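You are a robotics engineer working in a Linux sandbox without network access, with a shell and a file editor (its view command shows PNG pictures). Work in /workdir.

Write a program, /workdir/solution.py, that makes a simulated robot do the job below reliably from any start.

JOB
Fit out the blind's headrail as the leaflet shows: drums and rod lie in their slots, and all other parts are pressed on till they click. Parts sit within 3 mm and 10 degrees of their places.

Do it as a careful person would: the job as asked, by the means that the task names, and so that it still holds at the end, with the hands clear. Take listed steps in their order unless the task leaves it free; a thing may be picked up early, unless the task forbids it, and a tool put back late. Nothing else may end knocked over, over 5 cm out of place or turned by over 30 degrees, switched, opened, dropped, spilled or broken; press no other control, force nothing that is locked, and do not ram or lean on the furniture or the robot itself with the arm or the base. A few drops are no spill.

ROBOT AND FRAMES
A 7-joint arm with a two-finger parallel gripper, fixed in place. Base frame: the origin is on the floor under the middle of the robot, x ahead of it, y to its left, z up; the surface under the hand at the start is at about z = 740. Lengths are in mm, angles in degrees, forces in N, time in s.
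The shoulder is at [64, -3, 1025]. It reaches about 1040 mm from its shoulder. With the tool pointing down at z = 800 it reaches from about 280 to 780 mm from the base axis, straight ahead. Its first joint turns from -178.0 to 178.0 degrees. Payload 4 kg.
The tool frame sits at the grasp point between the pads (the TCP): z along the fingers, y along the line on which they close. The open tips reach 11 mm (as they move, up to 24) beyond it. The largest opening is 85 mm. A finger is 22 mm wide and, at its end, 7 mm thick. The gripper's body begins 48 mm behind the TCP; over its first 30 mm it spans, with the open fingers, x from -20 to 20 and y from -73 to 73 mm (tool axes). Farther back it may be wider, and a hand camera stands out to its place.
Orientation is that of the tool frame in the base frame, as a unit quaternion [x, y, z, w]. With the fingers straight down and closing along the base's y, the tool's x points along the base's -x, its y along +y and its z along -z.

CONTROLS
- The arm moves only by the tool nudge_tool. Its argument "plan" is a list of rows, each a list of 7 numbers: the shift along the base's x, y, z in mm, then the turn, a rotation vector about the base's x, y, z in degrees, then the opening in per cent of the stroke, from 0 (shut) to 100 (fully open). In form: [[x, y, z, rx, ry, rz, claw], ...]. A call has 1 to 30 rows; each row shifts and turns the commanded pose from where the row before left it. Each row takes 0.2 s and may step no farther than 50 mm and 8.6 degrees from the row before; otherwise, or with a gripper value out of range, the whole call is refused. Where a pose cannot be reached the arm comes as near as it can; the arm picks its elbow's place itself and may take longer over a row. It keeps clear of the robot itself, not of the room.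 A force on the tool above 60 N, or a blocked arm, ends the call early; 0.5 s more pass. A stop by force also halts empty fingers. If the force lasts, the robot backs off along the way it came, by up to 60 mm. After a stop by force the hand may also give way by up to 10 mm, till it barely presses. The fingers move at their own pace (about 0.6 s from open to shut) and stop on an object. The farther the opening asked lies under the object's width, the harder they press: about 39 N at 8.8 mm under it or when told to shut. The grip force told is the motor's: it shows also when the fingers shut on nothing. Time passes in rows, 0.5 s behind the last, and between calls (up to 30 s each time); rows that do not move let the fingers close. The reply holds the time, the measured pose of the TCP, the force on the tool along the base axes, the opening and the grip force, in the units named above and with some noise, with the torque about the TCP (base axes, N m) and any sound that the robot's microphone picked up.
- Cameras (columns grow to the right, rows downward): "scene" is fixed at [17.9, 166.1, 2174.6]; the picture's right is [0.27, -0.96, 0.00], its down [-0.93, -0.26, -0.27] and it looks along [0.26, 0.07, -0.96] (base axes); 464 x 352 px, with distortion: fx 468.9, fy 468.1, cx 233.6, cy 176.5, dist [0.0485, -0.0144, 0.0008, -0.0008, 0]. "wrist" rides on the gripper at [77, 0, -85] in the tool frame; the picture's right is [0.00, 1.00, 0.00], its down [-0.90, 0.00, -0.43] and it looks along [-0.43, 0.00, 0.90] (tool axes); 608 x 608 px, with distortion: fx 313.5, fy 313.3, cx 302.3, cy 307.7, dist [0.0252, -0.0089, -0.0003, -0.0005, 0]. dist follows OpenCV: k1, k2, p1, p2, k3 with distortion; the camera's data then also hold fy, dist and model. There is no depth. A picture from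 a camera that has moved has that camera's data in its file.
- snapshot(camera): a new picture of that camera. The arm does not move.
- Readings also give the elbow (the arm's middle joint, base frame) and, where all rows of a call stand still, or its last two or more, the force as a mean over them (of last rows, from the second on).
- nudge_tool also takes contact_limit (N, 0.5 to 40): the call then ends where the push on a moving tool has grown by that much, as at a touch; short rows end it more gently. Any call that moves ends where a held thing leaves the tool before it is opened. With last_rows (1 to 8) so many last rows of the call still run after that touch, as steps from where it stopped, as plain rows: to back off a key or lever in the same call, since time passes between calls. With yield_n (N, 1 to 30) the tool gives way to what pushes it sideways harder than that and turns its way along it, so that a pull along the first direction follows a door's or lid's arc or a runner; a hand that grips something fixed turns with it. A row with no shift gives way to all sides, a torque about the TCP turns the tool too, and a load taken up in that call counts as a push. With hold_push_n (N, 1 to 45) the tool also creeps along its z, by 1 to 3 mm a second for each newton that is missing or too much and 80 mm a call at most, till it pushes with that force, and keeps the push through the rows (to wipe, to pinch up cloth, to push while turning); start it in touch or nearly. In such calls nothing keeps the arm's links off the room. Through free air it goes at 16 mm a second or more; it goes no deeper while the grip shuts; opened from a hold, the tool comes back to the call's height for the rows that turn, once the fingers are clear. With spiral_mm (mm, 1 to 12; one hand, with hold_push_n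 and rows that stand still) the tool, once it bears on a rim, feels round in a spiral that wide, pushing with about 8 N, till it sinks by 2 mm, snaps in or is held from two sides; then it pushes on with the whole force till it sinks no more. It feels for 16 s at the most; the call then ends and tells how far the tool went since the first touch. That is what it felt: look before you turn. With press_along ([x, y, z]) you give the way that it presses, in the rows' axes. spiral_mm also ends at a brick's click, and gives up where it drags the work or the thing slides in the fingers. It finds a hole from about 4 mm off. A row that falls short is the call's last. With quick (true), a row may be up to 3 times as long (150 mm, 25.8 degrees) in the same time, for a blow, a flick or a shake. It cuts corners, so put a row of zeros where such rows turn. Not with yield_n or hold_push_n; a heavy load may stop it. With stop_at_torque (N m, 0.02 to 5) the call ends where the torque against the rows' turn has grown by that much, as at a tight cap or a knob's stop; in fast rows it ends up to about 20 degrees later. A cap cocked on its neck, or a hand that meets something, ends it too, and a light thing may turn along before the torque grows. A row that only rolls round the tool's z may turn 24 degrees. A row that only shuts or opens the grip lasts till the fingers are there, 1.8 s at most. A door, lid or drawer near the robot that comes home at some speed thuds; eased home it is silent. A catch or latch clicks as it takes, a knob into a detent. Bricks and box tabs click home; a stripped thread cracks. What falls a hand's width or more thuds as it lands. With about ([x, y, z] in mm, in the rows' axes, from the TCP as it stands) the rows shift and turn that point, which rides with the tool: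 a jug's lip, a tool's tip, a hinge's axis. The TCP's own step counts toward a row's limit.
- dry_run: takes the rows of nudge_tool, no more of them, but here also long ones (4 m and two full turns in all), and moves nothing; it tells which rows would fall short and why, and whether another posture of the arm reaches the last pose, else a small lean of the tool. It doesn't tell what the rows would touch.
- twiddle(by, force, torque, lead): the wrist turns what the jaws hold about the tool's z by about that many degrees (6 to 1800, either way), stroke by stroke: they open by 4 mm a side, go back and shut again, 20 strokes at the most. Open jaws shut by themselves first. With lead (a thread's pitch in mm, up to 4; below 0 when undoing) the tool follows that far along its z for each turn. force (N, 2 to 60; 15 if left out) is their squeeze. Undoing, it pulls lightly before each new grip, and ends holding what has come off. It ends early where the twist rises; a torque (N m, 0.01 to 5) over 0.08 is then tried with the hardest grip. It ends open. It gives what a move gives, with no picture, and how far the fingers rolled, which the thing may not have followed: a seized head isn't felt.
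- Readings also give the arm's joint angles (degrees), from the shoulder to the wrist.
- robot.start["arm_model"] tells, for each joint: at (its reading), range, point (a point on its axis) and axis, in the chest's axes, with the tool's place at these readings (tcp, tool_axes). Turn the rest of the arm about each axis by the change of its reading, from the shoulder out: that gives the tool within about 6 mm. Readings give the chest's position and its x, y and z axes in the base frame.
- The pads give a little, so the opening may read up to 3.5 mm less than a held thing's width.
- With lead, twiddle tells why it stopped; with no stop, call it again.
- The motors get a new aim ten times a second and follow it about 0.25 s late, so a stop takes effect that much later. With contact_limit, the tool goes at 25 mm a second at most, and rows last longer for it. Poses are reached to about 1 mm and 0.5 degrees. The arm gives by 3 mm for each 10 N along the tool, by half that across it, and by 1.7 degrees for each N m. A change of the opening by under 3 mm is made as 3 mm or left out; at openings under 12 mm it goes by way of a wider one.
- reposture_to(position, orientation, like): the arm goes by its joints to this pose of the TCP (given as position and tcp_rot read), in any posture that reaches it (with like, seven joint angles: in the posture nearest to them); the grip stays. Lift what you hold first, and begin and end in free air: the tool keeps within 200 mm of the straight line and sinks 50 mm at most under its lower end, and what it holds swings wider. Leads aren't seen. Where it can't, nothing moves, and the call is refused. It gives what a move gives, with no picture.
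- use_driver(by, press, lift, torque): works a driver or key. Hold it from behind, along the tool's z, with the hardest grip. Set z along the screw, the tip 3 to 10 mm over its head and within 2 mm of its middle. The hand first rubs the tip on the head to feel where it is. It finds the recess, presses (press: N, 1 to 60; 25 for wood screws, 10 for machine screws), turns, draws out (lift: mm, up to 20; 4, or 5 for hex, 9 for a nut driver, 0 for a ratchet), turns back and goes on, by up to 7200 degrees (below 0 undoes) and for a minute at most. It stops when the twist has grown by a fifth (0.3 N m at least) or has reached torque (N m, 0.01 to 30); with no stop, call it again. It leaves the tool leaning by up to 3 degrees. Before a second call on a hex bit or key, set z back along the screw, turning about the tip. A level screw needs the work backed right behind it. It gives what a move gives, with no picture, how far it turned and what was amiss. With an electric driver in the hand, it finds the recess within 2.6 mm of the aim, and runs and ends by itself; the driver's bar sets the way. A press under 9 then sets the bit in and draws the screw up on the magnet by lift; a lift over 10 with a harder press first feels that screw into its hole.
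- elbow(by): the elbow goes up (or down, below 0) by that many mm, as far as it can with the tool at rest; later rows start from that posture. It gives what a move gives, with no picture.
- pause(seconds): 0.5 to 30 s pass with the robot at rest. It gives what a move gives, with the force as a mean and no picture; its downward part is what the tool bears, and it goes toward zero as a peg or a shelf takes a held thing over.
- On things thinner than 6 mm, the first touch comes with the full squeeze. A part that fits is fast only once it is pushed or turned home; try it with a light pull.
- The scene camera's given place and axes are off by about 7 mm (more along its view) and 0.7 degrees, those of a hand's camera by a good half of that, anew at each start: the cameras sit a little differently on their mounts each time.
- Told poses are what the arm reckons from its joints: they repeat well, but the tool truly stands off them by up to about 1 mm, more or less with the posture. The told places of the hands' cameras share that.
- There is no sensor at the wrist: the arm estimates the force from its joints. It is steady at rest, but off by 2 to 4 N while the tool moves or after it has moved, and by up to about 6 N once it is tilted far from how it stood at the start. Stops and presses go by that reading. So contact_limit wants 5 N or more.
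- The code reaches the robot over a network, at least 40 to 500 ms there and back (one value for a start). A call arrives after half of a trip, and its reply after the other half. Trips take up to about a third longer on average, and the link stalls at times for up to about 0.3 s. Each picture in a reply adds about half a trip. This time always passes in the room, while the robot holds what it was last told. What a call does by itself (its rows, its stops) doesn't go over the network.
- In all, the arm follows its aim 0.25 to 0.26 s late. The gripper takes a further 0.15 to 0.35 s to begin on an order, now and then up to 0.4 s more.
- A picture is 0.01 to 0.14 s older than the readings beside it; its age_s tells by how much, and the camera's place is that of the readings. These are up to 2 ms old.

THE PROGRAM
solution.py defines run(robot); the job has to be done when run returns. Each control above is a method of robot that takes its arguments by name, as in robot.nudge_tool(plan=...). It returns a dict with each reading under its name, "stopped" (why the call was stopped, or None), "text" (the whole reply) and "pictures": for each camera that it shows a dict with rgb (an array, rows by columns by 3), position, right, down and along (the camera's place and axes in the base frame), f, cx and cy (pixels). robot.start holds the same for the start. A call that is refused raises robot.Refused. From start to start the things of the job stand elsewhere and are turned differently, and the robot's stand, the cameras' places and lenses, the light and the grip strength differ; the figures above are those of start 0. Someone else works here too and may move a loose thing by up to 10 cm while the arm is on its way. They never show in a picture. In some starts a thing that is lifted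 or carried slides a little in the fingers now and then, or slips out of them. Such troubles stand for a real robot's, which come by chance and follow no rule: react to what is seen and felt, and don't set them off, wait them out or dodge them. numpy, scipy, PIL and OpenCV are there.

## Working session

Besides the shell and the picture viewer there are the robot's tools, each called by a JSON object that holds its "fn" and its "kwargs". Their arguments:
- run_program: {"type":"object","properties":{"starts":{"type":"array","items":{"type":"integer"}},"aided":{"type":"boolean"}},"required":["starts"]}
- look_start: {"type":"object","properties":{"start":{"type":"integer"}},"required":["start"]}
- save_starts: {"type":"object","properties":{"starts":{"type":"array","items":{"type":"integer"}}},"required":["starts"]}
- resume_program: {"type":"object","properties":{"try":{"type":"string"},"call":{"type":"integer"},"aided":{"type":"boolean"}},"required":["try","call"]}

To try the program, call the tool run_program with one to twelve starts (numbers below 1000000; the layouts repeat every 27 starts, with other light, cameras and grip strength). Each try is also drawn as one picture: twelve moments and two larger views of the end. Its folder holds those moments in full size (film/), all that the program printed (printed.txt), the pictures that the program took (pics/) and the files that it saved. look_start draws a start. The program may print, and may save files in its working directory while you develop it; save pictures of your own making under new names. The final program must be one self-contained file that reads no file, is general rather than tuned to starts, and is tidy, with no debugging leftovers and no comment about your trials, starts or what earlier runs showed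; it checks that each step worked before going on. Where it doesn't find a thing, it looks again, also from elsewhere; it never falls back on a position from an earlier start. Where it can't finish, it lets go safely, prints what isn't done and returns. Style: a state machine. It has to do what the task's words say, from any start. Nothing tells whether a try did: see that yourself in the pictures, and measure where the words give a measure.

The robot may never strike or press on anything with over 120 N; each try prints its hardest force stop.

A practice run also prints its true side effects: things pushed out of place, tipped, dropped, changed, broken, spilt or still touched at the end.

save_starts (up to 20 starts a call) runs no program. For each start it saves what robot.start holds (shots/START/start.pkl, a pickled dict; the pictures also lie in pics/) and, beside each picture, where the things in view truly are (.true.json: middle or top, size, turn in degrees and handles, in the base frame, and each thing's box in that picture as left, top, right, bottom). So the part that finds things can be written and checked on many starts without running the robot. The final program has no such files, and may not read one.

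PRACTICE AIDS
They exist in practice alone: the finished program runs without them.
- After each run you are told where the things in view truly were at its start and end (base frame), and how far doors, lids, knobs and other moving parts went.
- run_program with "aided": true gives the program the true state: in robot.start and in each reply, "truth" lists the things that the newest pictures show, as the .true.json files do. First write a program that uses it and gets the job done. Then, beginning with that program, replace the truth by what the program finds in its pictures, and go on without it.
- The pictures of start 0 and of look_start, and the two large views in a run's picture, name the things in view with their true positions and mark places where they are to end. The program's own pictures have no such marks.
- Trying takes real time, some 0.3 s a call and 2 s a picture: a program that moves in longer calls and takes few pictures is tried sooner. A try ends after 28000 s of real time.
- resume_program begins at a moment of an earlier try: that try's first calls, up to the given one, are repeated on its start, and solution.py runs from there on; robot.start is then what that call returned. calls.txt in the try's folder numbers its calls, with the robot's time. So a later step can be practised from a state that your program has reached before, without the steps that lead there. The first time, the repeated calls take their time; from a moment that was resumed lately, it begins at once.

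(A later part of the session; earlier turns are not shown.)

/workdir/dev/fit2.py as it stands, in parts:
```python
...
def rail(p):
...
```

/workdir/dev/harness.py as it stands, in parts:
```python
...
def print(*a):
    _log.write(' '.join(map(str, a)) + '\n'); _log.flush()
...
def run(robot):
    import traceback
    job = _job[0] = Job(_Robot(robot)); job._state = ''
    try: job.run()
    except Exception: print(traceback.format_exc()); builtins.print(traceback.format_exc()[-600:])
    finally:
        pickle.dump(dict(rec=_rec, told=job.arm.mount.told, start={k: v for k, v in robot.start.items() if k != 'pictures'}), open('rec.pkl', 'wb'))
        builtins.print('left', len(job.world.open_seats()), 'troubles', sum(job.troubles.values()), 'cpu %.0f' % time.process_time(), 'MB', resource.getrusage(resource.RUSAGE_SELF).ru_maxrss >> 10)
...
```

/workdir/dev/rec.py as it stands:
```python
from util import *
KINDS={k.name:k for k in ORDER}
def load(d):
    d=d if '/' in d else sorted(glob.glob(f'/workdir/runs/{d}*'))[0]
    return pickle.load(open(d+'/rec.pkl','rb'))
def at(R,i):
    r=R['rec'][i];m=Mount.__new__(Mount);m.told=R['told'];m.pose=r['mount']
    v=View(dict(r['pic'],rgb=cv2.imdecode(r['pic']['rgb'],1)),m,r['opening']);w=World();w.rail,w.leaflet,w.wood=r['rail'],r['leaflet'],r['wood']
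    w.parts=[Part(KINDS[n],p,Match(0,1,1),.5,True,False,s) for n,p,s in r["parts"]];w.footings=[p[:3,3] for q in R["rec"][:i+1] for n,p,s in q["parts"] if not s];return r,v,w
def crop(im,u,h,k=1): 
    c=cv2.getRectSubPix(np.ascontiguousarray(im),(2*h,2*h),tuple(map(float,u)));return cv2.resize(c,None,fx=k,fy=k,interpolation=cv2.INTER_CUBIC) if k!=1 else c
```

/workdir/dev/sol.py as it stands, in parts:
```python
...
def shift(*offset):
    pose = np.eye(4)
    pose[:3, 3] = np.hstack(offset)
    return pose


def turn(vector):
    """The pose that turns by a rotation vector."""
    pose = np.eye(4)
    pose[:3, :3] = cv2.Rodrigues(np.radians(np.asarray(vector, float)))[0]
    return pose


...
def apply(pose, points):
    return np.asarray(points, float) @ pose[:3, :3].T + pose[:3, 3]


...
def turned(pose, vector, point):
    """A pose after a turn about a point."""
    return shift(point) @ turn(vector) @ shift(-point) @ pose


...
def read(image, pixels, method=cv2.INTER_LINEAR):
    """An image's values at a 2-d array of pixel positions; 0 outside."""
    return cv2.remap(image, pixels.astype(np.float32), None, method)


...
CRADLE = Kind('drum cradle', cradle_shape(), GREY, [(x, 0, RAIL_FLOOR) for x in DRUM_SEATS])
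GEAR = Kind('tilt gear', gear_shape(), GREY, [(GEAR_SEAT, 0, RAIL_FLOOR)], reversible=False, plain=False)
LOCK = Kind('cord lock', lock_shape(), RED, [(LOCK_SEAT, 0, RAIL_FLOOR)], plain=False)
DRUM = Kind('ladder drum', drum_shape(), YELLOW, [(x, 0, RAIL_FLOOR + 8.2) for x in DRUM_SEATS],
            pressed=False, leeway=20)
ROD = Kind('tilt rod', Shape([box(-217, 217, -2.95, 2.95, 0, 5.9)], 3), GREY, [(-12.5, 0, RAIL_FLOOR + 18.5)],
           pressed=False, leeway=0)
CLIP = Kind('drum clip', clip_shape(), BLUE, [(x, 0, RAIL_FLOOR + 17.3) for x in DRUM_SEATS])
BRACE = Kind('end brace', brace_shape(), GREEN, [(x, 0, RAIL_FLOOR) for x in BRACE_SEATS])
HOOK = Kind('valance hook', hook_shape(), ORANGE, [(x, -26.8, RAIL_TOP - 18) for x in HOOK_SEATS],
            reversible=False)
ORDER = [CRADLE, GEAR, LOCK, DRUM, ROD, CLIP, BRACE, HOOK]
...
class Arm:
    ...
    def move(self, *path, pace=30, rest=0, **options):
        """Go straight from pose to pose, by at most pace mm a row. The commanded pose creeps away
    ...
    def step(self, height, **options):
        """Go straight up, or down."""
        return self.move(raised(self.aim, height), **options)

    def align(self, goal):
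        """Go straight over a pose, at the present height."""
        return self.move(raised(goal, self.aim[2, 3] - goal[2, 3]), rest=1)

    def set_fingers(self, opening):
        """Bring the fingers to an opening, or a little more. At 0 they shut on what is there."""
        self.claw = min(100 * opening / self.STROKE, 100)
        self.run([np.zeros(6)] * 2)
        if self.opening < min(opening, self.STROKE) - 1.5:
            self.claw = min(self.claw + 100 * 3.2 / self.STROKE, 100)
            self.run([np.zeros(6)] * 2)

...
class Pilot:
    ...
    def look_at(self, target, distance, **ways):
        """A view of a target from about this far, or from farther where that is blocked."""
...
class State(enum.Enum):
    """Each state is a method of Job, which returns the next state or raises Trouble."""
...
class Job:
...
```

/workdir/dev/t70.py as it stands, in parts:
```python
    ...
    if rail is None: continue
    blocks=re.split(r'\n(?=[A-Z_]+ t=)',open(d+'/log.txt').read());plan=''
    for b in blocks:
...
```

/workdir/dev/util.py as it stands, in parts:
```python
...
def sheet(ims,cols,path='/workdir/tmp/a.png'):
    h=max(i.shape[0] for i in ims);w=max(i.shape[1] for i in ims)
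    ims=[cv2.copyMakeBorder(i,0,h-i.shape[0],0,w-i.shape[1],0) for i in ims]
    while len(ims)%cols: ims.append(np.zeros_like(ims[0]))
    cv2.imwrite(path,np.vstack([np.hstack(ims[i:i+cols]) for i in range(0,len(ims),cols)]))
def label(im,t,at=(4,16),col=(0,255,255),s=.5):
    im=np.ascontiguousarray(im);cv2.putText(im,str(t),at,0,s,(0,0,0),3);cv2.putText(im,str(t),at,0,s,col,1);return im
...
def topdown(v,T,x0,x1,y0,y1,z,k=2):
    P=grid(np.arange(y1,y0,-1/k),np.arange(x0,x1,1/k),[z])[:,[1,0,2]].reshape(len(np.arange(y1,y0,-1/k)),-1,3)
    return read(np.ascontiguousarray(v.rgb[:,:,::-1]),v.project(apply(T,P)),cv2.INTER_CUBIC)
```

View /workdir/tmp/a.png

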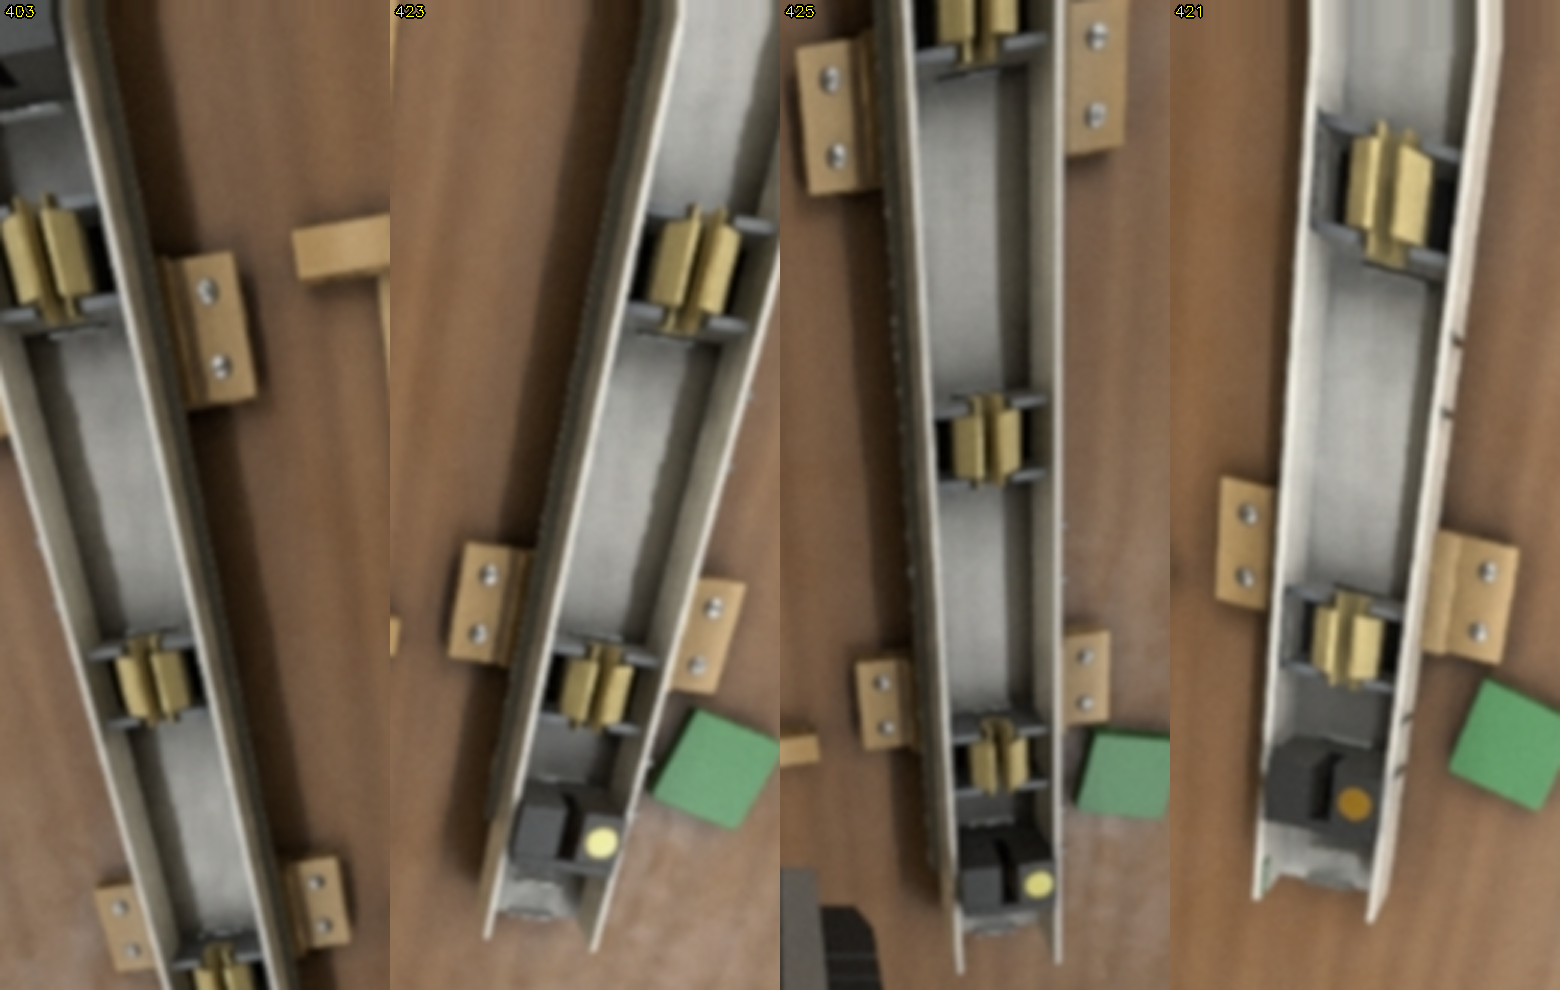

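```bash
cd /workdir && ls dev/*.py | tr '\n' ' '; echo; cat dev/drops.py; echo ------; cat dev/stop.py; echo -----; cat dev/stress3.py; echo ----; sed -n 1,100p src/20_view.py
```

```text
dev/braces.py dev/build.py dev/collect.py dev/diag.py dev/drift.py dev/drops.py dev/e1.py dev/e2.py dev/e3.py dev/ed.py dev/ends.py dev/fit0.py dev/fit1.py dev/fit2.py dev/fit3.py dev/fit4.py dev/harness.py dev/lab.py dev/lab2.py dev/rec.py dev/settle.py dev/show.py dev/sol.py dev/stop.py dev/stress2.py dev/stress3.py dev/t1.py dev/t10.py dev/t11.py dev/t12.py dev/t13.py dev/t14.py dev/t15.py dev/t16.py dev/t17.py dev/t18.py dev/t19.py dev/t2.py dev/t20.py dev/t21.py dev/t22.py dev/t23.py dev/t24.py dev/t25.py dev/t26.py dev/t27.py dev/t28.py dev/t29.py dev/t3.py dev/t30.py dev/t31.py dev/t32.py dev/t33.py dev/t34.py dev/t35.py dev/t36.py dev/t37.py dev/t38.py dev/t39.py dev/t4.py dev/t40.py dev/t41.py dev/t42.py dev/t43.py dev/t44.py dev/t45.py dev/t46.py dev/t47.py dev/t48.py dev/t49.py dev/t5.py dev/t50.py dev/t51.py dev/t52.py dev/t53.py dev/t54.py dev/t55.py dev/t56.py dev/t57.py dev/t58.py dev/t59.py dev/t6.py dev/t60.py dev/t61.py dev/t7.py dev/t70.py dev/t71.py dev/t72.py dev/t73.py dev/t74.py dev/t75.py dev/t76.py dev/t77.py dev/t78.py dev/t79.py dev/t8.py dev/t80.py dev/t9.py dev/tru.py dev/util.py 
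# ---- practice: let go of parts over the rail, to try the recovery
_dropped = set(); _lu = Job.line_up
def _drop(self):
    key = self.kind.name, self.seat
    rng = np.random.default_rng([int(abs(self.world.rail[0, 3]) * 0.2), len(self.world.open_seats())])
    if key not in _dropped and rng.random() < 0.5:
        _dropped.add(key)
        off = self.world.rail[:3, :2] @ (rng.uniform(-1, 1, 2) * [30, 12] * (rng.random() < 0.5))
        print('DROP', key, _f(off))
        self.arm.move(shift(off) @ self.arm.aim)
        self.arm.set_fingers(self.width + 5); self.arm.run([np.zeros(6)] * 3); self.arm.set_fingers(0); self.check_hold()
    return _lu(self)
Job.line_up = _drop
------
_ch0 = Job.choose
def _c(self):
    return State.PARK if not self.world.open_seats([CRADLE, GEAR]) or self.tries > 1 else _ch0(self)
Job.choose = _c
_sw = Arm.swing
def _s(self, joints, *a):
    r = _sw(self, joints, *a); print('      joints', _f(self.joints), 'z', _f(self.pose[:3, 2])); return r
Arm.swing = _s
-----
# ---- practice: drop the rod on the table, and stop once it is in
_done = set()
_ca = Job.carry
def _car(self):
    if self.kind is ROD and not _done:
        _done.add(1)
        rng = np.random.default_rng([int(abs(self.world.rail[0, 3]) * 0.2), int(abs(self.world.leaflet[1, 3]) * .1)])
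        off = self.world.rail[:3, :2] @ [rng.uniform(-30, 30), rng.choice([28, 30, 32])]
        print('DROP ROD', _f(off)); self.arm.move(turned(shift(off) @ self.arm.aim, Z * rng.uniform(-1, 1), self.arm.aim[:3, 3]))
        self.arm.set_fingers(self.width + 5); self.arm.run([np.zeros(6)] * 3); self.arm.set_fingers(0); self.check_hold()
    return _ca(self)
Job.carry = _car
ORDER[:] = [ROD, CRADLE, GEAR, LOCK, DRUM, CLIP, BRACE, HOOK]
_lu = Job.line_up
def _l(self):
    print('ROD IN HAND OVER SEAT'); return State.GIVE_UP
Job.line_up = _l
----

# ------------------------------------------------------------------------------------ pictures

def camera_pose(picture):
    return frame(picture['position'], picture['along'], np.array(picture['right'], float))


class Mount:
    """Where the hand camera sits in the tool's frame: as told, and as calibrated."""

    def __init__(self, tool, picture):
        self.told = inv(tool) @ camera_pose(picture)
        self.pose = self.told.copy()


class View:
    """A picture freed of distortion. Views of the hand camera follow its calibration."""

    def __init__(self, picture, mount=None, opening=None):
        self.focal = np.array([picture['f'], picture.get('fy', picture['f'])])
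        self.centre = np.array([picture['cx'], picture['cy']])
        lens = np.vstack([np.c_[np.diag(self.focal), self.centre], Z])
        rgb = np.asarray(picture['rgb'], np.uint8)
        self.size = rgb.shape[1::-1]
        maps = cv2.initUndistortRectifyMap(lens, np.array(picture.get('dist', np.zeros(5)), float),
                                           None, lens, self.size, cv2.CV_32FC1)
        self.rgb = cv2.remap(rgb, *maps, cv2.INTER_CUBIC, borderMode=cv2.BORDER_REPLICATE)
        self.told, self.mount, self.opening = camera_pose(picture), mount, opening
        self.tool = self.told @ inv(mount.told) if mount else None

    @property
    def pose(self):
        return self.tool @ self.mount.pose if self.mount else self.told

    @property
    def eye(self):
        return self.pose[:3, 3]

    @property
    def hand(self):
        """The gripper as a list of bodies, that is, pairs of a shape and its pose."""
        return [(gripper_shape(round(self.opening, 1)), self.tool)] if self.mount else []

    def tone(self):
        return cv2.GaussianBlur(np.sqrt(self.rgb.astype(np.float32) / 255), (0, 0), 0.6)

    def soft(self):
        return cv2.GaussianBlur(self.tone.mean(2), (0, 0), 1.1)

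    def logarithm(self):
        return np.log(cv2.GaussianBlur(self.rgb.astype(np.float32), (0, 0), 0.8) + 6)

    def local(self, points):
        pose = self.pose
        return (points - pose[:3, 3]) @ pose[:3, :3]

    def project(self, points):
        local = self.local(points)
        return local[..., :2] / np.maximum(local[..., 2:], 5) * self.focal + self.centre

    def rays(self, pixels):
        plane = (np.asarray(pixels, float) - self.centre) / self.focal
        return np.insert(plane, 2, 1, axis=-1) @ self.pose[:3, :3].T

    def at_height(self, pixels, z):
        rays = self.rays(pixels)
        return self.eye + rays * (z - self.eye[2]) / np.minimum(rays[..., 2:], -1e-3)

    def frames(self, points, border=4):
        pixels = self.project(points)
        inside = (pixels > border) & (pixels < np.subtract(self.size, border + 1))
        return inside.all(-1) & (self.local(points)[..., 2] > 20)

    def shows(self, points, bodies=()):
        """Which points lie in the picture with none of these bodies before them."""
        shown = self.frames(points)
        for shape, pose in bodies:
            back = inv(pose)
            shown[shown] = ~shape.hides(apply(back, points[shown]), apply(back, self.eye))
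        return shown

    def outline(self, piece, pose):
        """The convex outline of a piece in pixels, cut off just before the camera."""
        local = self.local(apply(pose, piece.reshape(-1, 3)))
        ahead, behind = local[local[:, 2] >= 10], local[local[:, 2] < 10]
        if not len(ahead):
            return None
        cuts = [a + (b - a) * (a[2] - 10) / (a[2] - b[2]) for a in ahead for b in behind]
        local = np.vstack([ahead, *cuts])
        pixels = local[:, :2] / local[:, 2:] * self.focal + self.centre
        return cv2.convexHull(pixels.astype(np.float32))[:, 0]

    def cover(self, bodies, grow=0):
        """The pixels that these bodies cover."""
        mask = np.zeros(self.size[::-1], np.uint8)
        for shape, pose in bodies:
            for piece in shape.pieces:
```

```bash
cd /workdir && sed -n 100,224p src/20_view.py && cat > dev/rodlab.py <<'E'
# ---- practice: drop the rod beside the rail and take views of it
_ca = Job.carry
def _car(self):
    w = self.world
    rng = np.random.default_rng([int(abs(w.rail[0, 3]) * 0.2), int(abs(w.leaflet[1, 3]) * .1), int(w.wood[0] * 1000)])
    y = rng.choice([33, 35, 37, 40, 44, 50, 58, -34, -38])
    tool = w.rail @ shift(rng.uniform(-15, 5), y, 66) @ turn(Z * rng.uniform(-1, 1) * (abs(y) - 32) / 3) @ inv(self.held)
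    if tool[:3, 0] @ self.arm.aim[:3, 0] < 0: tool = turned(tool, Z * 180, tool[:3, 3])
    print('DROP ROD', y); self.arm.align(tool); self.arm.move(tool)
    self.arm.set_fingers(self.width + 5); self.arm.run([np.zeros(6)] * 3); self.held = None
    self.arm.step(40); self.arm.set_fingers(0)
    for side in (1, -1):
        way = side * w.rail[:3, 1]
        for x, y, d, lean in ((0, 0, 300, 0), (0, 10, 200, 0), (-130, 35, 170, -15), (130, 35, 170, -15)):
            print('VIEW', side, x, y, d, lean)
            self.pilot.look_at(apply(w.rail, [x, side * y, 20]), d, turns=(0,), leans=(lean,), way=way)
    return State.DONE
Job.carry = _car
ORDER[:] = [ROD, CRADLE, GEAR, LOCK, DRUM, CLIP, BRACE, HOOK]
Job.fittings = None
E
python3 dev/build.py dev/harness.py dev/rodlab.py
```

```text
            for piece in shape.pieces:
                outline = self.outline(piece, pose)
                if outline is not None:
                    cv2.fillConvexPoly(mask, (outline * 8).round().astype(np.int32), 1, shift=3)
        return cv2.dilate(mask, np.ones((2 * grow + 1,) * 2, np.uint8)) > 0


def read(image, pixels, method=cv2.INTER_LINEAR):
    """An image's values at a 2-d array of pixel positions; 0 outside."""
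    return cv2.remap(image, pixels.astype(np.float32), None, method)


# -------------------------------------------------------------------------------- edge fitting

NEAR, MEDIUM, FAR = (3, 2, 2, 1.5), (4, 3, 2, 1.5), (5, 3, 2, 1.5)      # pixels searched in each round of a fit


class Edges:
    """The edges of a body that a view shows, matched with the steps of tone in the picture."""

    def __init__(self, view, shape, pose, others=(), within=np.inf, behind_hand=True):
        points, ways = shape.edges
        world = apply(pose, points)
        keep = norm(world - view.eye, axis=1) < within
        keep[keep] = view.shows(world[keep], [(shape, pose), *others, *view.hand * behind_hand])
        self.view, self.points, self.ways = view, points[keep], ways[keep]

    def __len__(self):
        return len(self.points)

    def place(self, pose):
        """The points in the base frame and in the picture, and the edges' normals there."""
        world = apply(pose, self.points)
        pixels = self.view.project(world)
        along = self.view.project(world + self.ways @ pose[:3, :3].T) - pixels
        length = norm(along, axis=1) + 1e-9
        return world, pixels, np.c_[-along[:, 1], along[:, 0]] / length[:, None], length

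    def match(self, pose, reach):
        """For each point: how far off the nearest strong step of tone lies, and its strength."""
        _, pixels, normals, _ = self.place(pose)
        steps = np.arange(-reach - 1.5, reach + 1.51, 0.5)
        line = pixels[:, None] + normals[:, None] * steps[:, None]
        aside = normals[:, None, ::-1] * [1, -1]
        profile = sum(read(self.view.tone, line + k * aside, cv2.INTER_CUBIC) for k in (-1, 0, 1)) / 3
        rise = norm(profile[:, 3:] - profile[:, :-3], axis=2)
        steps = (steps[3:] + steps[:-3])[1:-1] / 2
        left, middle, right = rise[:, :-2], rise[:, 1:-1], rise[:, 2:]
        merit = np.minimum(middle, 0.15) * np.exp(-0.5 * (steps / (0.6 * reach)) ** 2)
        merit[(middle <= right) | (middle < left)] = 0
        best = np.arange(len(pixels)), merit.argmax(1)
        bend = np.minimum(left[best] - 2 * middle[best] + right[best], -1e-9)
        offsets = steps[best[1]] + 0.5 * np.clip(0.5 * (left[best] - right[best]) / bend, -1, 1)
        return offsets, np.where(merit[best] > 0, middle[best], 0)

    def equations(self, pose, reach):
        """The points, the pixels by which each moves across its edge per mm, offsets and weights."""
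        world, pixels, normals, _ = self.place(pose)
        offsets, strength = self.match(pose, reach)
        view = self.view
        slope = np.c_[normals * view.focal, -(normals * (pixels - view.centre)).sum(1)]
        slope = (slope / view.local(world)[:, 2:]) @ view.pose[:3, :3].T
        return world, slope, offsets, np.clip((strength - 0.012) / 0.05, 0, 1)

    def sharpness(self, pose, offsets):
        """For each of many shifts of the body: how strongly the tone steps across its edges."""
        world, _, normals, _ = self.place(pose)
        some = slice(None, None, len(world) // 400 + 1)
        pixels = self.view.project(world[some] + offsets[:, None])
        step = (read(self.view.soft, pixels + 2 * normals[some])
                - read(self.view.soft, pixels - 2 * normals[some]))
        return np.minimum(abs(step), 0.12).mean(1) * len(world)

    def support(self, pose):
        """For each point, from 0 to 1: how well the picture bears out the edge."""
        if not len(self):
            return np.zeros(0)
        offsets, strength = self.match(pose, 1.5)
        return np.clip((strength - 0.012) / 0.03, 0, 1) * np.exp(-0.5 * (offsets / 0.7) ** 2)


def jacobian(world, slope, pose):
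    """Pixels of movement for a small shift and turn of a pose, in its own axes."""
    axes = pose[:3, :3]
    return np.c_[slope @ axes, np.radians(np.cross(world - pose[:3, 3], slope) @ axes)]


def robust_step(rows, offsets, weights, reach, strayed, spread):
    """The step that explains most offsets, for unknowns expected within a spread of 0."""
    prior = (0.8 / np.asarray(spread, float)) ** 2
    step = np.zeros(rows.shape[1])
    for scale in (0.6, 0.4, 0.3, 0.25, 0.25):
        share = weights / (1 + ((offsets - rows @ step) / (scale * reach)) ** 2)
        step = np.linalg.solve(rows.T @ (rows * share[:, None]) + np.diag(prior),
                               rows.T @ (share * offsets) - prior * strayed)
    return step


def fit(views, shape, pose, spread, axes=None, others=(), reaches=FAR, within=np.inf):
    """Fit a body to the edges in some views. The spread tells how far it may be off in its six
    freedoms along these axes. Returns the pose and the support of its edges."""
    axes = np.eye(4) if axes is None else axes
    strayed, edges = np.zeros(6), []
    for count, reach in enumerate(reaches):
        if count % 2 == 0:
            edges = [e for e in (Edges(view, shape, pose, others, within) for view in views) if len(e)]
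        if not edges:
            return pose, np.zeros(0)
        world, slope, offsets, weights = map(np.concatenate, zip(*[e.equations(pose, reach) for e in edges]))
        pivot = frame(apply(pose, shape.centre), axes[:3, 2], axes[:3, 0])
        step = robust_step(jacobian(world, slope, pivot), offsets, weights, reach, strayed, spread)
        strayed += step
        pose = pivot @ twist(step) @ inv(pivot) @ pose
    return pose, np.concatenate([e.support(pose) for e in edges])


def seek(views, shape, poses, offsets, others=()):
    """Of some poses of a body, each under many shifts, the one whose edges are sharpest."""
    edges = [e for e in (Edges(view, shape, poses[len(poses) // 2], others) for view in views) if len(e)]
    if not edges:
        return poses[len(poses) // 2]
    scores = np.array([sum(e.sharpness(pose, offsets) for e in edges) for pose in poses])
    pose, offset = np.unravel_index(scores.argmax(), scores.shape)
    return shift(offsets[offset]) @ poses[pose]
```

{"fn": "run_program", "kwargs": {"starts": [112,113,116,117,122,126,131], "aided": true}}

```text
start 112: the program ran to its end; ended at 156 s after 59 calls; force stops 0; side effects: none; picture: runs/036_start112/film.png
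truly, at the start (base frame, mm): ladder drum middle [411.0, -26.0, 753.0], turned 39.0 degrees; ladder drum middle [293.0, -196.0, 753.0], turned -160.0 degrees; ladder drum middle [707.0, -421.0, 753.0], turned -168.0 degrees; tilt rod middle [602.0, -80.0, 759.0], turned -90.0 degrees; drum cradle middle [538.0, 251.0, 755.0], turned 10.0 degrees; drum cradle middle [340.0, 216.0, 755.0], turned -78.0 degrees; drum cradle middle [414.0, -136.0, 755.0], turned -154.0 degrees; tilt gear middle [416.0, 271.0, 755.0], turned 21.0 degrees; cord lock middle [602.0, -344.0, 756.0], turned -86.0 degrees; drum clip middle [729.0, 209.0, 752.0], turned 55.0 degrees; drum clip middle [639.0, 355.0, 752.0], turned -3.0 degrees; drum clip middle [306.0, 61.0, 752.0], turned 119.0 degrees; end brace middle [417.0, 112.0, 747.0], turned -103.0 degrees; end brace middle [333.0, -92.0, 747.0], turned 8.0 degrees; valance hook middle [505.0, -448.0, 750.0], turned -134.0 degrees; valance hook middle [416.0, -453.0, 750.0], turned -14.0 degrees
truly, at the end (base frame, mm): ladder drum middle [293.0, -196.0, 753.0], turned -160.0 degrees; ladder drum middle [707.0, -421.0, 753.0], turned -168.0 degrees; tilt rod middle [575.0, -74.0, 743.0], turned -92.0 degrees; drum cradle middle [538.0, 251.0, 755.0], turned 10.0 degrees; drum cradle middle [414.0, -136.0, 755.0], turned -154.0 degrees; tilt gear middle [416.0, 271.0, 755.0], turned 21.0 degrees; cord lock middle [602.0, -344.0, 756.0], turned -86.0 degrees; drum clip middle [729.0, 209.0, 752.0], turned 55.0 degrees; drum clip middle [639.0, 355.0, 752.0], turned -3.0 degrees; drum clip middle [306.0, 61.0, 752.0], turned 119.0 degrees; end brace middle [333.0, -92.0, 747.0], turned 8.0 degrees; valance hook middle [505.0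, -448.0, 750.0], turned -134.0 degrees; valance hook middle [416.0, -453.0, 750.0], turned -14.0 degrees; valance hook middle [421.0, -397.0, 750.0], turned -167.0 degrees; leaflet middle [811.0, -60.0, 873.0], turned -75.0 degrees
left 17 troubles 0 cpu 27 MB 457

start 113: the program ran to its end; ended at 156 s after 59 calls; force stops 0; side effects: none; picture: runs/036_start113/film.png
truly, at the start (base frame, mm): ladder drum middle [369.0, 25.0, 753.0], turned 87.0 degrees; ladder drum middle [333.0, -128.0, 753.0], turned 153.0 degrees; ladder drum middle [442.0, 42.0, 753.0], turned 169.0 degrees; tilt rod middle [602.0, 220.0, 759.0], turned -90.0 degrees; drum cradle middle [375.0, 432.0, 755.0], turned 166.0 degrees; drum cradle middle [423.0, 252.0, 755.0], turned 5.0 degrees; drum cradle middle [518.0, 642.0, 755.0], turned 80.0 degrees; tilt gear middle [542.0, 518.0, 755.0], turned -159.0 degrees; cord lock middle [572.0, -130.0, 756.0], turned -147.0 degrees; drum clip middle [298.0, 388.0, 752.0], turned -142.0 degrees; drum clip middle [759.0, 527.0, 752.0], turned -62.0 degrees; drum clip middle [420.0, 526.0, 752.0], turned -49.0 degrees; end brace middle [346.0, 148.0, 747.0], turned -44.0 degrees; end brace middle [404.0, -71.0, 747.0], turned -76.0 degrees; valance hook middle [528.0, -225.0, 750.0], turned 40.0 degrees
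truly, at the end (base frame, mm): ladder drum middle [369.0, 25.0, 753.0], turned 87.0 degrees; ladder drum middle [333.0, -128.0, 753.0], turned 153.0 degrees; ladder drum middle [442.0, 42.0, 753.0], turned 169.0 degrees; tilt rod middle [548.0, 223.0, 758.0], turned -89.0 degrees; drum cradle middle [375.0, 432.0, 755.0], turned 166.0 degrees; drum cradle middle [423.0, 252.0, 755.0], turned 5.0 degrees; drum cradle middle [518.0, 642.0, 755.0], turned 80.0 degrees; tilt gear middle [542.0, 518.0, 755.0], turned -159.0 degrees; cord lock middle [572.0, -130.0, 756.0], turned -147.0 degrees; drum clip middle [298.0, 388.0, 752.0], turned -142.0 degrees; drum clip middle [759.0, 527.0, 752.0], turned -62.0 degrees; drum clip middle [420.0, 526.0, 752.0], turned -49.0 degrees; end brace middle [346.0, 148.0, 747.0], turned -44.0 degrees; end brace middle [404.0, -71.0, 747.0], turned -76.0 degrees; valance hook middle [777.0, -140.0, 750.0], turned 149.0 degrees; valance hook middle [718.0, -51.0, 750.0], turned -55.0 degrees
left 17 troubles 0 cpu 26 MB 457

start 116: the program ran to its end; ended at 128 s after 59 calls; force stops 0; side effects: none; picture: runs/036_start116/film.png
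truly, at the start (base frame, mm): ladder drum middle [603.0, 37.0, 753.0], turned -26.0 degrees; ladder drum middle [544.0, -22.0, 753.0], turned -62.0 degrees; ladder drum middle [663.0, 201.0, 753.0], turned -51.0 degrees; tilt rod middle [553.0, 369.0, 759.0], turned -45.0 degrees; drum cradle middle [478.0, 209.0, 755.0], turned 135.0 degrees; drum cradle middle [406.0, 589.0, 755.0], turned 151.0 degrees; drum cradle middle [454.0, 123.0, 755.0], turned 169.0 degrees; tilt gear middle [176.0, 636.0, 755.0], turned -10.0 degrees; cord lock middle [826.0, 271.0, 756.0], turned 69.0 degrees; drum clip middle [25.0, 484.0, 752.0], turned -111.0 degrees; drum clip middle [145.0, 362.0, 752.0], turned -37.0 degrees; drum clip middle [108.0, 496.0, 752.0], turned -21.0 degrees; end brace middle [275.0, 400.0, 747.0], turned -11.0 degrees; end brace middle [225.0, 233.0, 747.0], turned -42.0 degrees; valance hook middle [722.0, 34.0, 750.0], turned 122.0 degrees; valance hook middle [839.0, 35.0, 750.0], turned -174.0 degrees
truly, at the end (base frame, mm): ladder drum middle [603.0, 37.0, 753.0], turned -26.0 degrees; ladder drum middle [544.0, -22.0, 753.0], turned -62.0 degrees; ladder drum middle [663.0, 201.0, 753.0], turned -51.0 degrees; drum cradle middle [478.0, 209.0, 755.0], turned 135.0 degrees; drum cradle middle [406.0, 589.0, 755.0], turned 151.0 degrees; drum cradle middle [454.0, 123.0, 755.0], turned 169.0 degrees; tilt gear middle [176.0, 636.0, 755.0], turned -10.0 degrees; cord lock middle [826.0, 271.0, 756.0], turned 69.0 degrees; drum clip middle [25.0, 484.0, 752.0], turned -111.0 degrees; end brace middle [275.0, 400.0, 747.0], turned -11.0 degrees; end brace middle [225.0, 233.0, 747.0], turned -42.0 degrees; valance hook middle [722.0, 34.0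, 750.0], turned 122.0 degrees; valance hook middle [839.0, 35.0, 750.0], turned -174.0 degrees; valance hook middle [464.0, 39.0, 750.0], turned 174.0 degrees; leaflet middle [661.0, 480.0, 873.0], turned -48.0 degrees
left 17 troubles 0 cpu 26 MB 457

start 117: the program ran to its end; ended at 149 s after 59 calls; force stops 0; side effects: none; picture: runs/036_start117/film.png
truly, at the start (base frame, mm): ladder drum middle [518.0, 122.0, 753.0], turned -125.0 degrees; ladder drum middle [391.0, 142.0, 753.0], turned 168.0 degrees; ladder drum middle [468.0, 199.0, 753.0], turned -165.0 degrees; tilt rod middle [553.0, 369.0, 759.0], turned -45.0 degrees; drum cradle middle [288.0, 257.0, 755.0], turned 141.0 degrees; drum cradle middle [162.0, 339.0, 755.0], turned 123.0 degrees; drum cradle middle [202.0, 479.0, 755.0], turned -91.0 degrees; tilt gear middle [340.0, 536.0, 755.0], turned 112.0 degrees; cord lock middle [450.0, 54.0, 756.0], turned 147.0 degrees; drum clip middle [207.0, 649.0, 752.0], turned -61.0 degrees; drum clip middle [349.0, 237.0, 752.0], turned -168.0 degrees; drum clip middle [521.0, 663.0, 752.0], turned 101.0 degrees; end brace middle [113.0, 449.0, 747.0], turned 55.0 degrees; end brace middle [234.0, 316.0, 747.0], turned -148.0 degrees; valance hook middle [410.0, 259.0, 750.0], turned -86.0 degrees; valance hook middle [890.0, 90.0, 750.0], turned -48.0 degrees
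truly, at the end (base frame, mm): ladder drum middle [518.0, 122.0, 753.0], turned -125.0 degrees; ladder drum middle [391.0, 142.0, 753.0], turned 168.0 degrees; ladder drum middle [468.0, 199.0, 753.0], turned -165.0 degrees; drum cradle middle [288.0, 257.0, 755.0], turned 141.0 degrees; tilt gear middle [340.0, 536.0, 755.0], turned 112.0 degrees; cord lock middle [450.0, 54.0, 756.0], turned 147.0 degrees; drum clip middle [207.0, 649.0, 752.0], turned -61.0 degrees; drum clip middle [349.0, 237.0, 752.0], turned -168.0 degrees; drum clip middle [521.0, 663.0, 752.0], turned 101.0 degrees; end brace middle [113.0, 449.0, 747.0], turned 55.0 degrees; end brace middle [234.0, 316.0, 747.0], turned -148.0 degrees; valance hook middle [410.0, 259.0, 750.0], turned -86.0 degrees; valance hook middle [890.0, 90.0, 750.0], turned -48.0 degrees; valance hook middle [666.0, -76.0, 750.0], turned -92.0 degrees; leaflet middle [719.0, 485.0, 873.0], turned -53.0 degrees
left 17 troubles 0 cpu 33 MB 457

start 122: the program ran to its end; ended at 130 s after 59 calls; force stops 0; side effects: none; picture: runs/036_start122/film.png
truly, at the start (base frame, mm): ladder drum middle [420.0, 191.0, 753.0], turned -46.0 degrees; ladder drum middle [543.0, 169.0, 753.0], turned -15.0 degrees; ladder drum middle [562.0, 75.0, 753.0], turned -180.0 degrees; tilt rod middle [518.0, 475.0, 759.0], turned -45.0 degrees; drum cradle middle [151.0, 583.0, 755.0], turned -70.0 degrees; drum cradle middle [215.0, 697.0, 755.0], turned -36.0 degrees; drum cradle middle [475.0, 450.0, 755.0], turned 107.0 degrees; tilt gear middle [211.0, 525.0, 755.0], turned -172.0 degrees; cord lock middle [772.0, 177.0, 756.0], turned -152.0 degrees; drum clip middle [267.0, 632.0, 752.0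], turned -132.0 degrees; drum clip middle [348.0, 381.0, 752.0], turned 131.0 degrees; drum clip middle [232.0, 785.0, 752.0], turned -154.0 degrees; end brace middle [394.0, 297.0, 747.0], turned 122.0 degrees; end brace middle [194.0, 403.0, 747.0], turned 134.0 degrees; valance hook middle [849.0, 328.0, 750.0], turned -85.0 degrees; valance hook middle [359.0, 237.0, 750.0], turned -42.0 degrees
truly, at the end (base frame, mm): ladder drum middle [420.0, 191.0, 753.0], turned -46.0 degrees; ladder drum middle [543.0, 169.0, 753.0], turned -15.0 degrees; ladder drum middle [562.0, 75.0, 753.0], turned -180.0 degrees; tilt rod middle [456.0, 432.0, 773.0], turned -45.0 degrees; drum cradle middle [151.0, 583.0, 755.0], turned -70.0 degrees; drum cradle middle [215.0, 697.0, 755.0], turned -36.0 degrees; drum cradle middle [475.0, 450.0, 755.0], turned 107.0 degrees; tilt gear middle [211.0, 525.0, 755.0], turned -172.0 degrees; cord lock middle [772.0, 177.0, 756.0], turned -152.0 degrees; drum clip middle [267.0, 632.0, 752.0], turned -132.0 degrees; drum clip middle [348.0, 381.0, 752.0], turned 131.0 degrees; drum clip middle [232.0, 785.0, 752.0], turned -154.0 degrees; end brace middle [394.0, 297.0, 747.0], turned 122.0 degrees; end brace middle [194.0, 403.0, 747.0], turned 134.0 degrees; valance hook middle [849.0, 328.0, 750.0], turned -85.0 degrees; valance hook middle [359.0, 237.0, 750.0], turned -42.0 degrees
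left 17 troubles 0 cpu 26 MB 457

start 126: the program ran to its end; ended at 172 s after 79 calls; force stops 0; side effects: none; picture: runs/036_start126/film.png
truly, at the start (base frame, mm): ladder drum middle [264.0, -717.0, 753.0], turned -121.0 degrees; ladder drum middle [141.0, -456.0, 753.0], turned -3.0 degrees; ladder drum middle [415.0, -425.0, 753.0], turned -29.0 degrees; tilt rod middle [404.0, -518.0, 759.0], turned -135.0 degrees; drum cradle middle [606.0, -341.0, 755.0], turned -52.0 degrees; drum cradle middle [582.0, -65.0, 755.0], turned 24.0 degrees; drum cradle middle [206.0, -362.0, 755.0], turned 157.0 degrees; tilt gear middle [512.0, -336.0, 755.0], turned 115.0 degrees; cord lock middle [-12.0, -563.0, 756.0], turned 21.0 degrees; drum clip middle [262.0, -304.0, 752.0], turned 170.0 degrees; drum clip middle [341.0, -175.0, 752.0], turned -103.0 degrees; drum clip middle [324.0, -246.0, 752.0], turned -89.0 degrees; end brace middle [476.0, -203.0, 747.0], turned -180.0 degrees; end brace middle [75.0, -619.0, 747.0], turned -105.0 degrees; valance hook middle [192.0, -731.0, 750.0], turned -80.0 degrees; valance hook middle [185.0, -662.0, 750.0], turned 2.0 degrees
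truly, at the end (base frame, mm): ladder drum middle [264.0, -717.0, 753.0], turned -121.0 degrees; ladder drum middle [141.0, -456.0, 753.0], turned -3.0 degrees; ladder drum middle [415.0, -425.0, 753.0], turned -29.0 degrees; tilt rod middle [310.0, -402.0, 775.0], turned -132.0 degrees; drum cradle middle [606.0, -341.0, 755.0], turned -52.0 degrees; drum cradle middle [582.0, -65.0, 755.0], turned 24.0 degrees; drum cradle middle [206.0, -362.0, 755.0], turned 157.0 degrees; tilt gear middle [512.0, -336.0, 755.0], turned 115.0 degrees; cord lock middle [-12.0, -563.0, 756.0], turned 21.0 degrees; drum clip middle [262.0, -304.0, 752.0], turned 170.0 degrees; drum clip middle [341.0, -175.0, 752.0], turned -103.0 degrees; drum clip middle [324.0, -246.0, 752.0], turned -89.0 degrees; end brace middle [476.0, -203.0, 747.0], turned -180.0 degrees; end brace middle [75.0, -619.0, 747.0], turned -105.0 degrees; valance hook middle [192.0, -731.0, 750.0], turned -80.0 degrees; valance hook middle [185.0, -662.0, 750.0], turned 2.0 degrees
left 17 troubles 1 cpu 38 MB 457

start 131: the program ran to its end; ended at 143 s after 59 calls; force stops 0; side effects: none; picture: runs/036_start131/film.png
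truly, at the start (base frame, mm): ladder drum middle [290.0, -78.0, 753.0], turned -6.0 degrees; ladder drum middle [552.0, -60.0, 753.0], turned 152.0 degrees; ladder drum middle [378.0, -244.0, 753.0], turned -39.0 degrees; tilt rod middle [602.0, -130.0, 759.0], turned -90.0 degrees; drum cradle middle [413.0, -91.0, 755.0], turned 120.0 degrees; drum cradle middle [444.0, 123.0, 755.0], turned -179.0 degrees; drum cradle middle [572.0, 239.0, 755.0], turned -13.0 degrees; tilt gear middle [364.0, 100.0, 755.0], turned -179.0 degrees; cord lock middle [373.0, -325.0, 756.0], turned 142.0 degrees; drum clip middle [702.0, 103.0, 752.0], turned 151.0 degrees; drum clip middle [737.0, 186.0, 752.0], turned 163.0 degrees; drum clip middle [608.0, 134.0, 752.0], turned -91.0 degrees; end brace middle [493.0, 238.0, 747.0], turned -46.0 degrees; end brace middle [318.0, 222.0, 747.0], turned 155.0 degrees; valance hook middle [428.0, -533.0, 750.0], turned 110.0 degrees; valance hook middle [457.0, -450.0, 750.0], turned -173.0 degrees
truly, at the end (base frame, mm): ladder drum middle [290.0, -78.0, 753.0], turned -6.0 degrees; ladder drum middle [552.0, -60.0, 753.0], turned 152.0 degrees; ladder drum middle [378.0, -244.0, 753.0], turned -39.0 degrees; tilt rod middle [460.0, -121.0, 769.0], turned -90.0 degrees; drum cradle middle [413.0, -91.0, 755.0], turned 120.0 degrees; drum cradle middle [444.0, 123.0, 755.0], turned -179.0 degrees; drum cradle middle [572.0, 239.0, 755.0], turned -13.0 degrees; tilt gear middle [364.0, 100.0, 755.0], turned -179.0 degrees; cord lock middle [373.0, -325.0, 756.0], turned 142.0 degrees; drum clip middle [702.0, 103.0, 752.0], turned 151.0 degrees; drum clip middle [737.0, 186.0, 752.0], turned 163.0 degrees; drum clip middle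 [608.0, 134.0, 752.0], turned -91.0 degrees; end brace middle [493.0, 238.0, 747.0], turned -46.0 degrees; end brace middle [318.0, 222.0, 747.0], turned 155.0 degrees; valance hook middle [428.0, -533.0, 750.0], turned 110.0 degrees; valance hook middle [457.0, -450.0, 750.0], turned -173.0 degrees
left 17 troubles 0 cpu 31 MB 457
```

```bash
cd /workdir/dev && export OMP_NUM_THREADS=1 && cat > t81.py <<'E'
from rec import *
ims=[]
for d in sorted(glob.glob('../runs/036_start*')):
    R=load(d.split('/')[-1]); n=len(R['rec']); txt=open(d+'/log.txt').read()
    print(d[-3:],n,[l for l in txt.split('\n') if 'DROP' in l], txt[txt.index('VIEW'):].count('pic '))
    for i in range(n-8,n):
        r,v,w=at(R,i)
        t=[t for t in (r['truth'] or []) if 'rod' in t['name']] if isinstance(r['truth'],list) else r['truth']
        if i==n-8 or i==n-4: print('   ',apply(inv(w.rail),v.eye),[(apply(inv(w.rail),q['middle']),q.get('size'),q.get('turn')) for q in t])
    for i in (n-8,n-4):
        r,v,w=at(R,i); T=w.rail; side=1 if i==n-8 else -1
        y0,y1=(10,95) if side>0 else (-95,-10)
        im=topdown(v,T,-300,300,y0,y1,28,k=1.3)
        ims.append(label((255*(im/255)**.7).astype(np.uint8),d[-3:]))
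sheet(ims,2)
E
python3 t81.py
```

```text
112 21 ['DROP ROD 58'] 8Traceback (most recent call last):
  File "/workdir/dev/t81.py", line 9, in <module>
    if i==n-8 or i==n-4: print('   ',apply(inv(w.rail),v.eye),[(apply(inv(w.rail),q['middle']),q.get('size'),q.get('turn')) for q in t])
                                                                                  ~^^^^^^^^^^
KeyError: 'middle'
```

View /workdir/tmp/a.png

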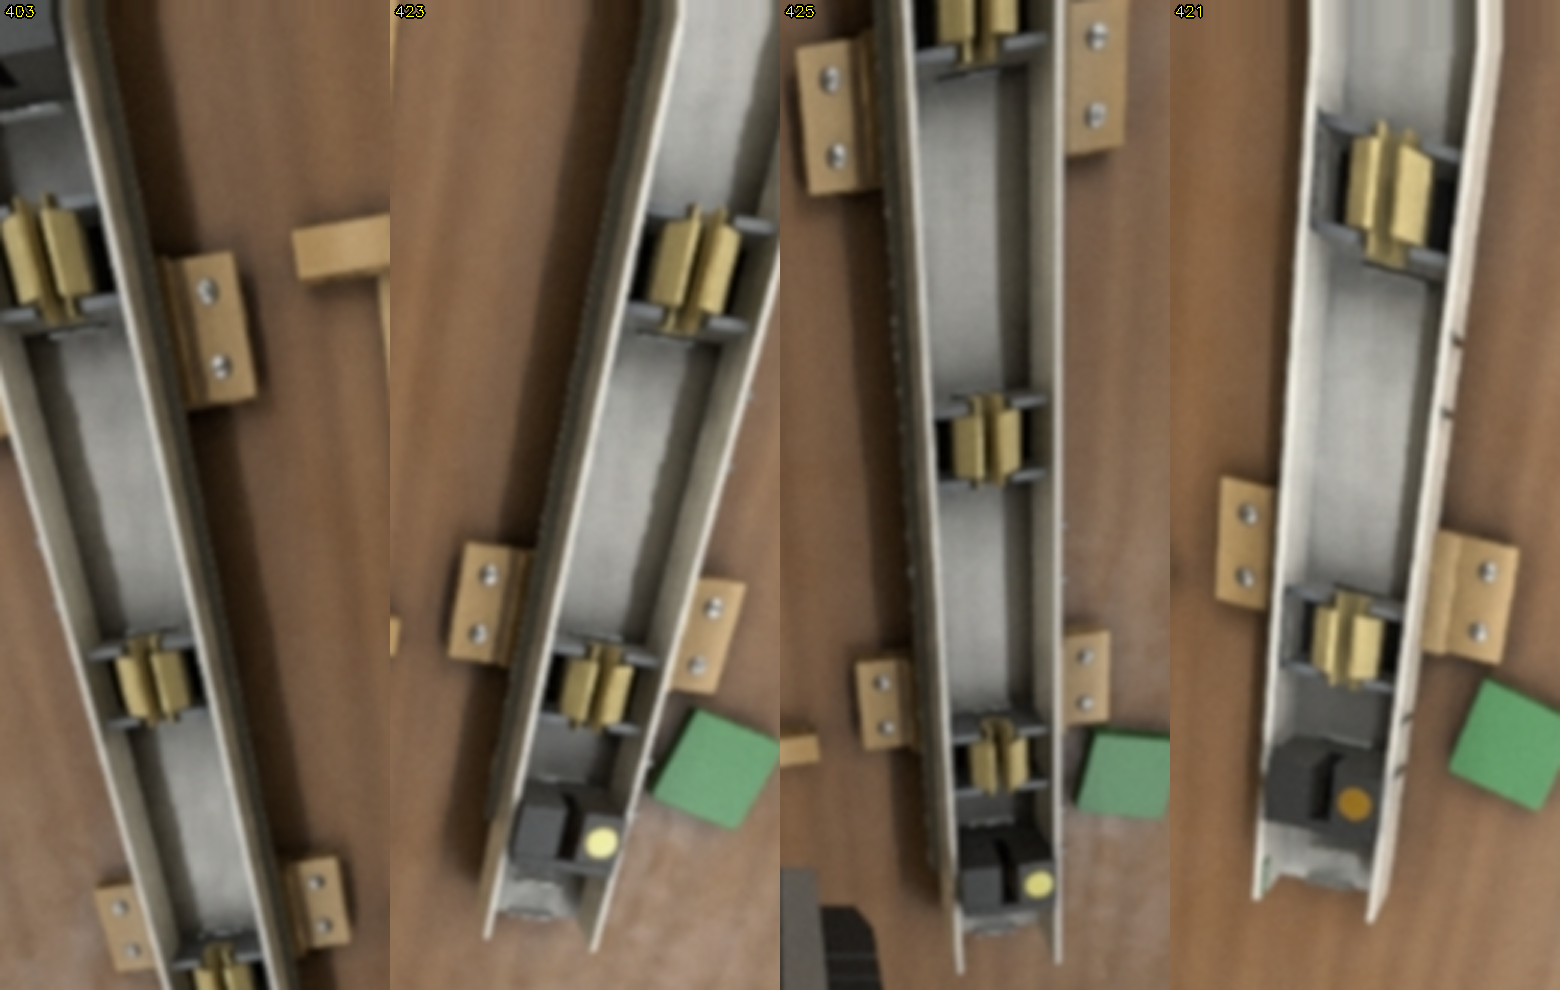

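```bash
cd /workdir/dev && export OMP_NUM_THREADS=1 && python3 - <<'E'
from rec import *
R=load('036_start112'); print([t for t in R['rec'][-8]['truth'] if 'rod' in t['name']])
E
sed -i "s/q\['middle'\]/q.get('position',q.get('centre',q.get('center')))/" t81.py; python3 t81.py
```

```text
[{'name': 'tilt rod', 'centre': [575.0, -74.0, 743.0], 'size': [434.0, 6.0, 6.0], 'yaw': -92.0, 'tilt': 0, 'foot_top_z': [740.0, 746.0]}]
112 21 ['DROP ROD 58'] 8
    [  0.11  42.45 317.24] [(array([-5.86, 79.32,  3.06]), [434.0, 6.0, 6.0], None)]
    [ -1.56 -41.26 317.81] [(array([-5.86, 79.32,  3.06]), [434.0, 6.0, 6.0], None)]
113 21 ['DROP ROD 40'] 8
    [  0.12  42.44 315.83] [(array([-1.53, 52.41, 17.8 ]), [434.0, 6.0, 6.0], None)]
    [ -2.67 -41.08 316.9 ] [(array([-1.53, 52.41, 17.8 ]), [434.0, 6.0, 6.0], None)]
116 21 ['DROP ROD 33'] 8
    [ -0.04  40.73 316.89] [(array([-13.76,  32.5 ,  29.51]), [434.0, 6.0, 6.0], None)]
    [  0.97 -40.11 316.36] [(array([-13.76,  32.5 ,  29.51]), [434.0, 6.0, 6.0], None)]
117 21 ['DROP ROD 37'] 8
    [  0.09  41.76 315.88] [(array([-7.3 , 37.56, 29.07]), [434.0, 6.0, 6.0], None)]
    [  0.56 -43.79 318.67] [(array([-7.3 , 37.56, 29.07]), [434.0, 6.0, 6.0], None)]
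122 21 ['DROP ROD 35'] 8
    [ -0.01  41.05 317.21] [(array([-12.73,  33.4 ,  33.27]), [434.0, 6.0, 6.0], None)]
    [ -1.36 -42.8  317.75] [(array([-12.73,  33.4 ,  33.27]), [434.0, 6.0, 6.0], None)]
126 26 ['DROP ROD -38'] 8
    [  0.32  41.89 317.44] [(array([-14.43, -41.24,  35.71]), [434.0, 6.0, 6.0], None)]
    [ -1.82 -39.82 318.81] [(array([-14.43, -41.24,  35.71]), [434.0, 6.0, 6.0], None)]
131 21 ['DROP ROD -34'] 8
    [  1.26  41.9  316.26] [(array([ -8.05, -34.63,  29.68]), [434.0, 6.0, 6.0], None)]
    [ -1.72 -40.9  319.51] [(array([ -8.05, -34.63,  29.68]), [434.0, 6.0, 6.0], None)]
```

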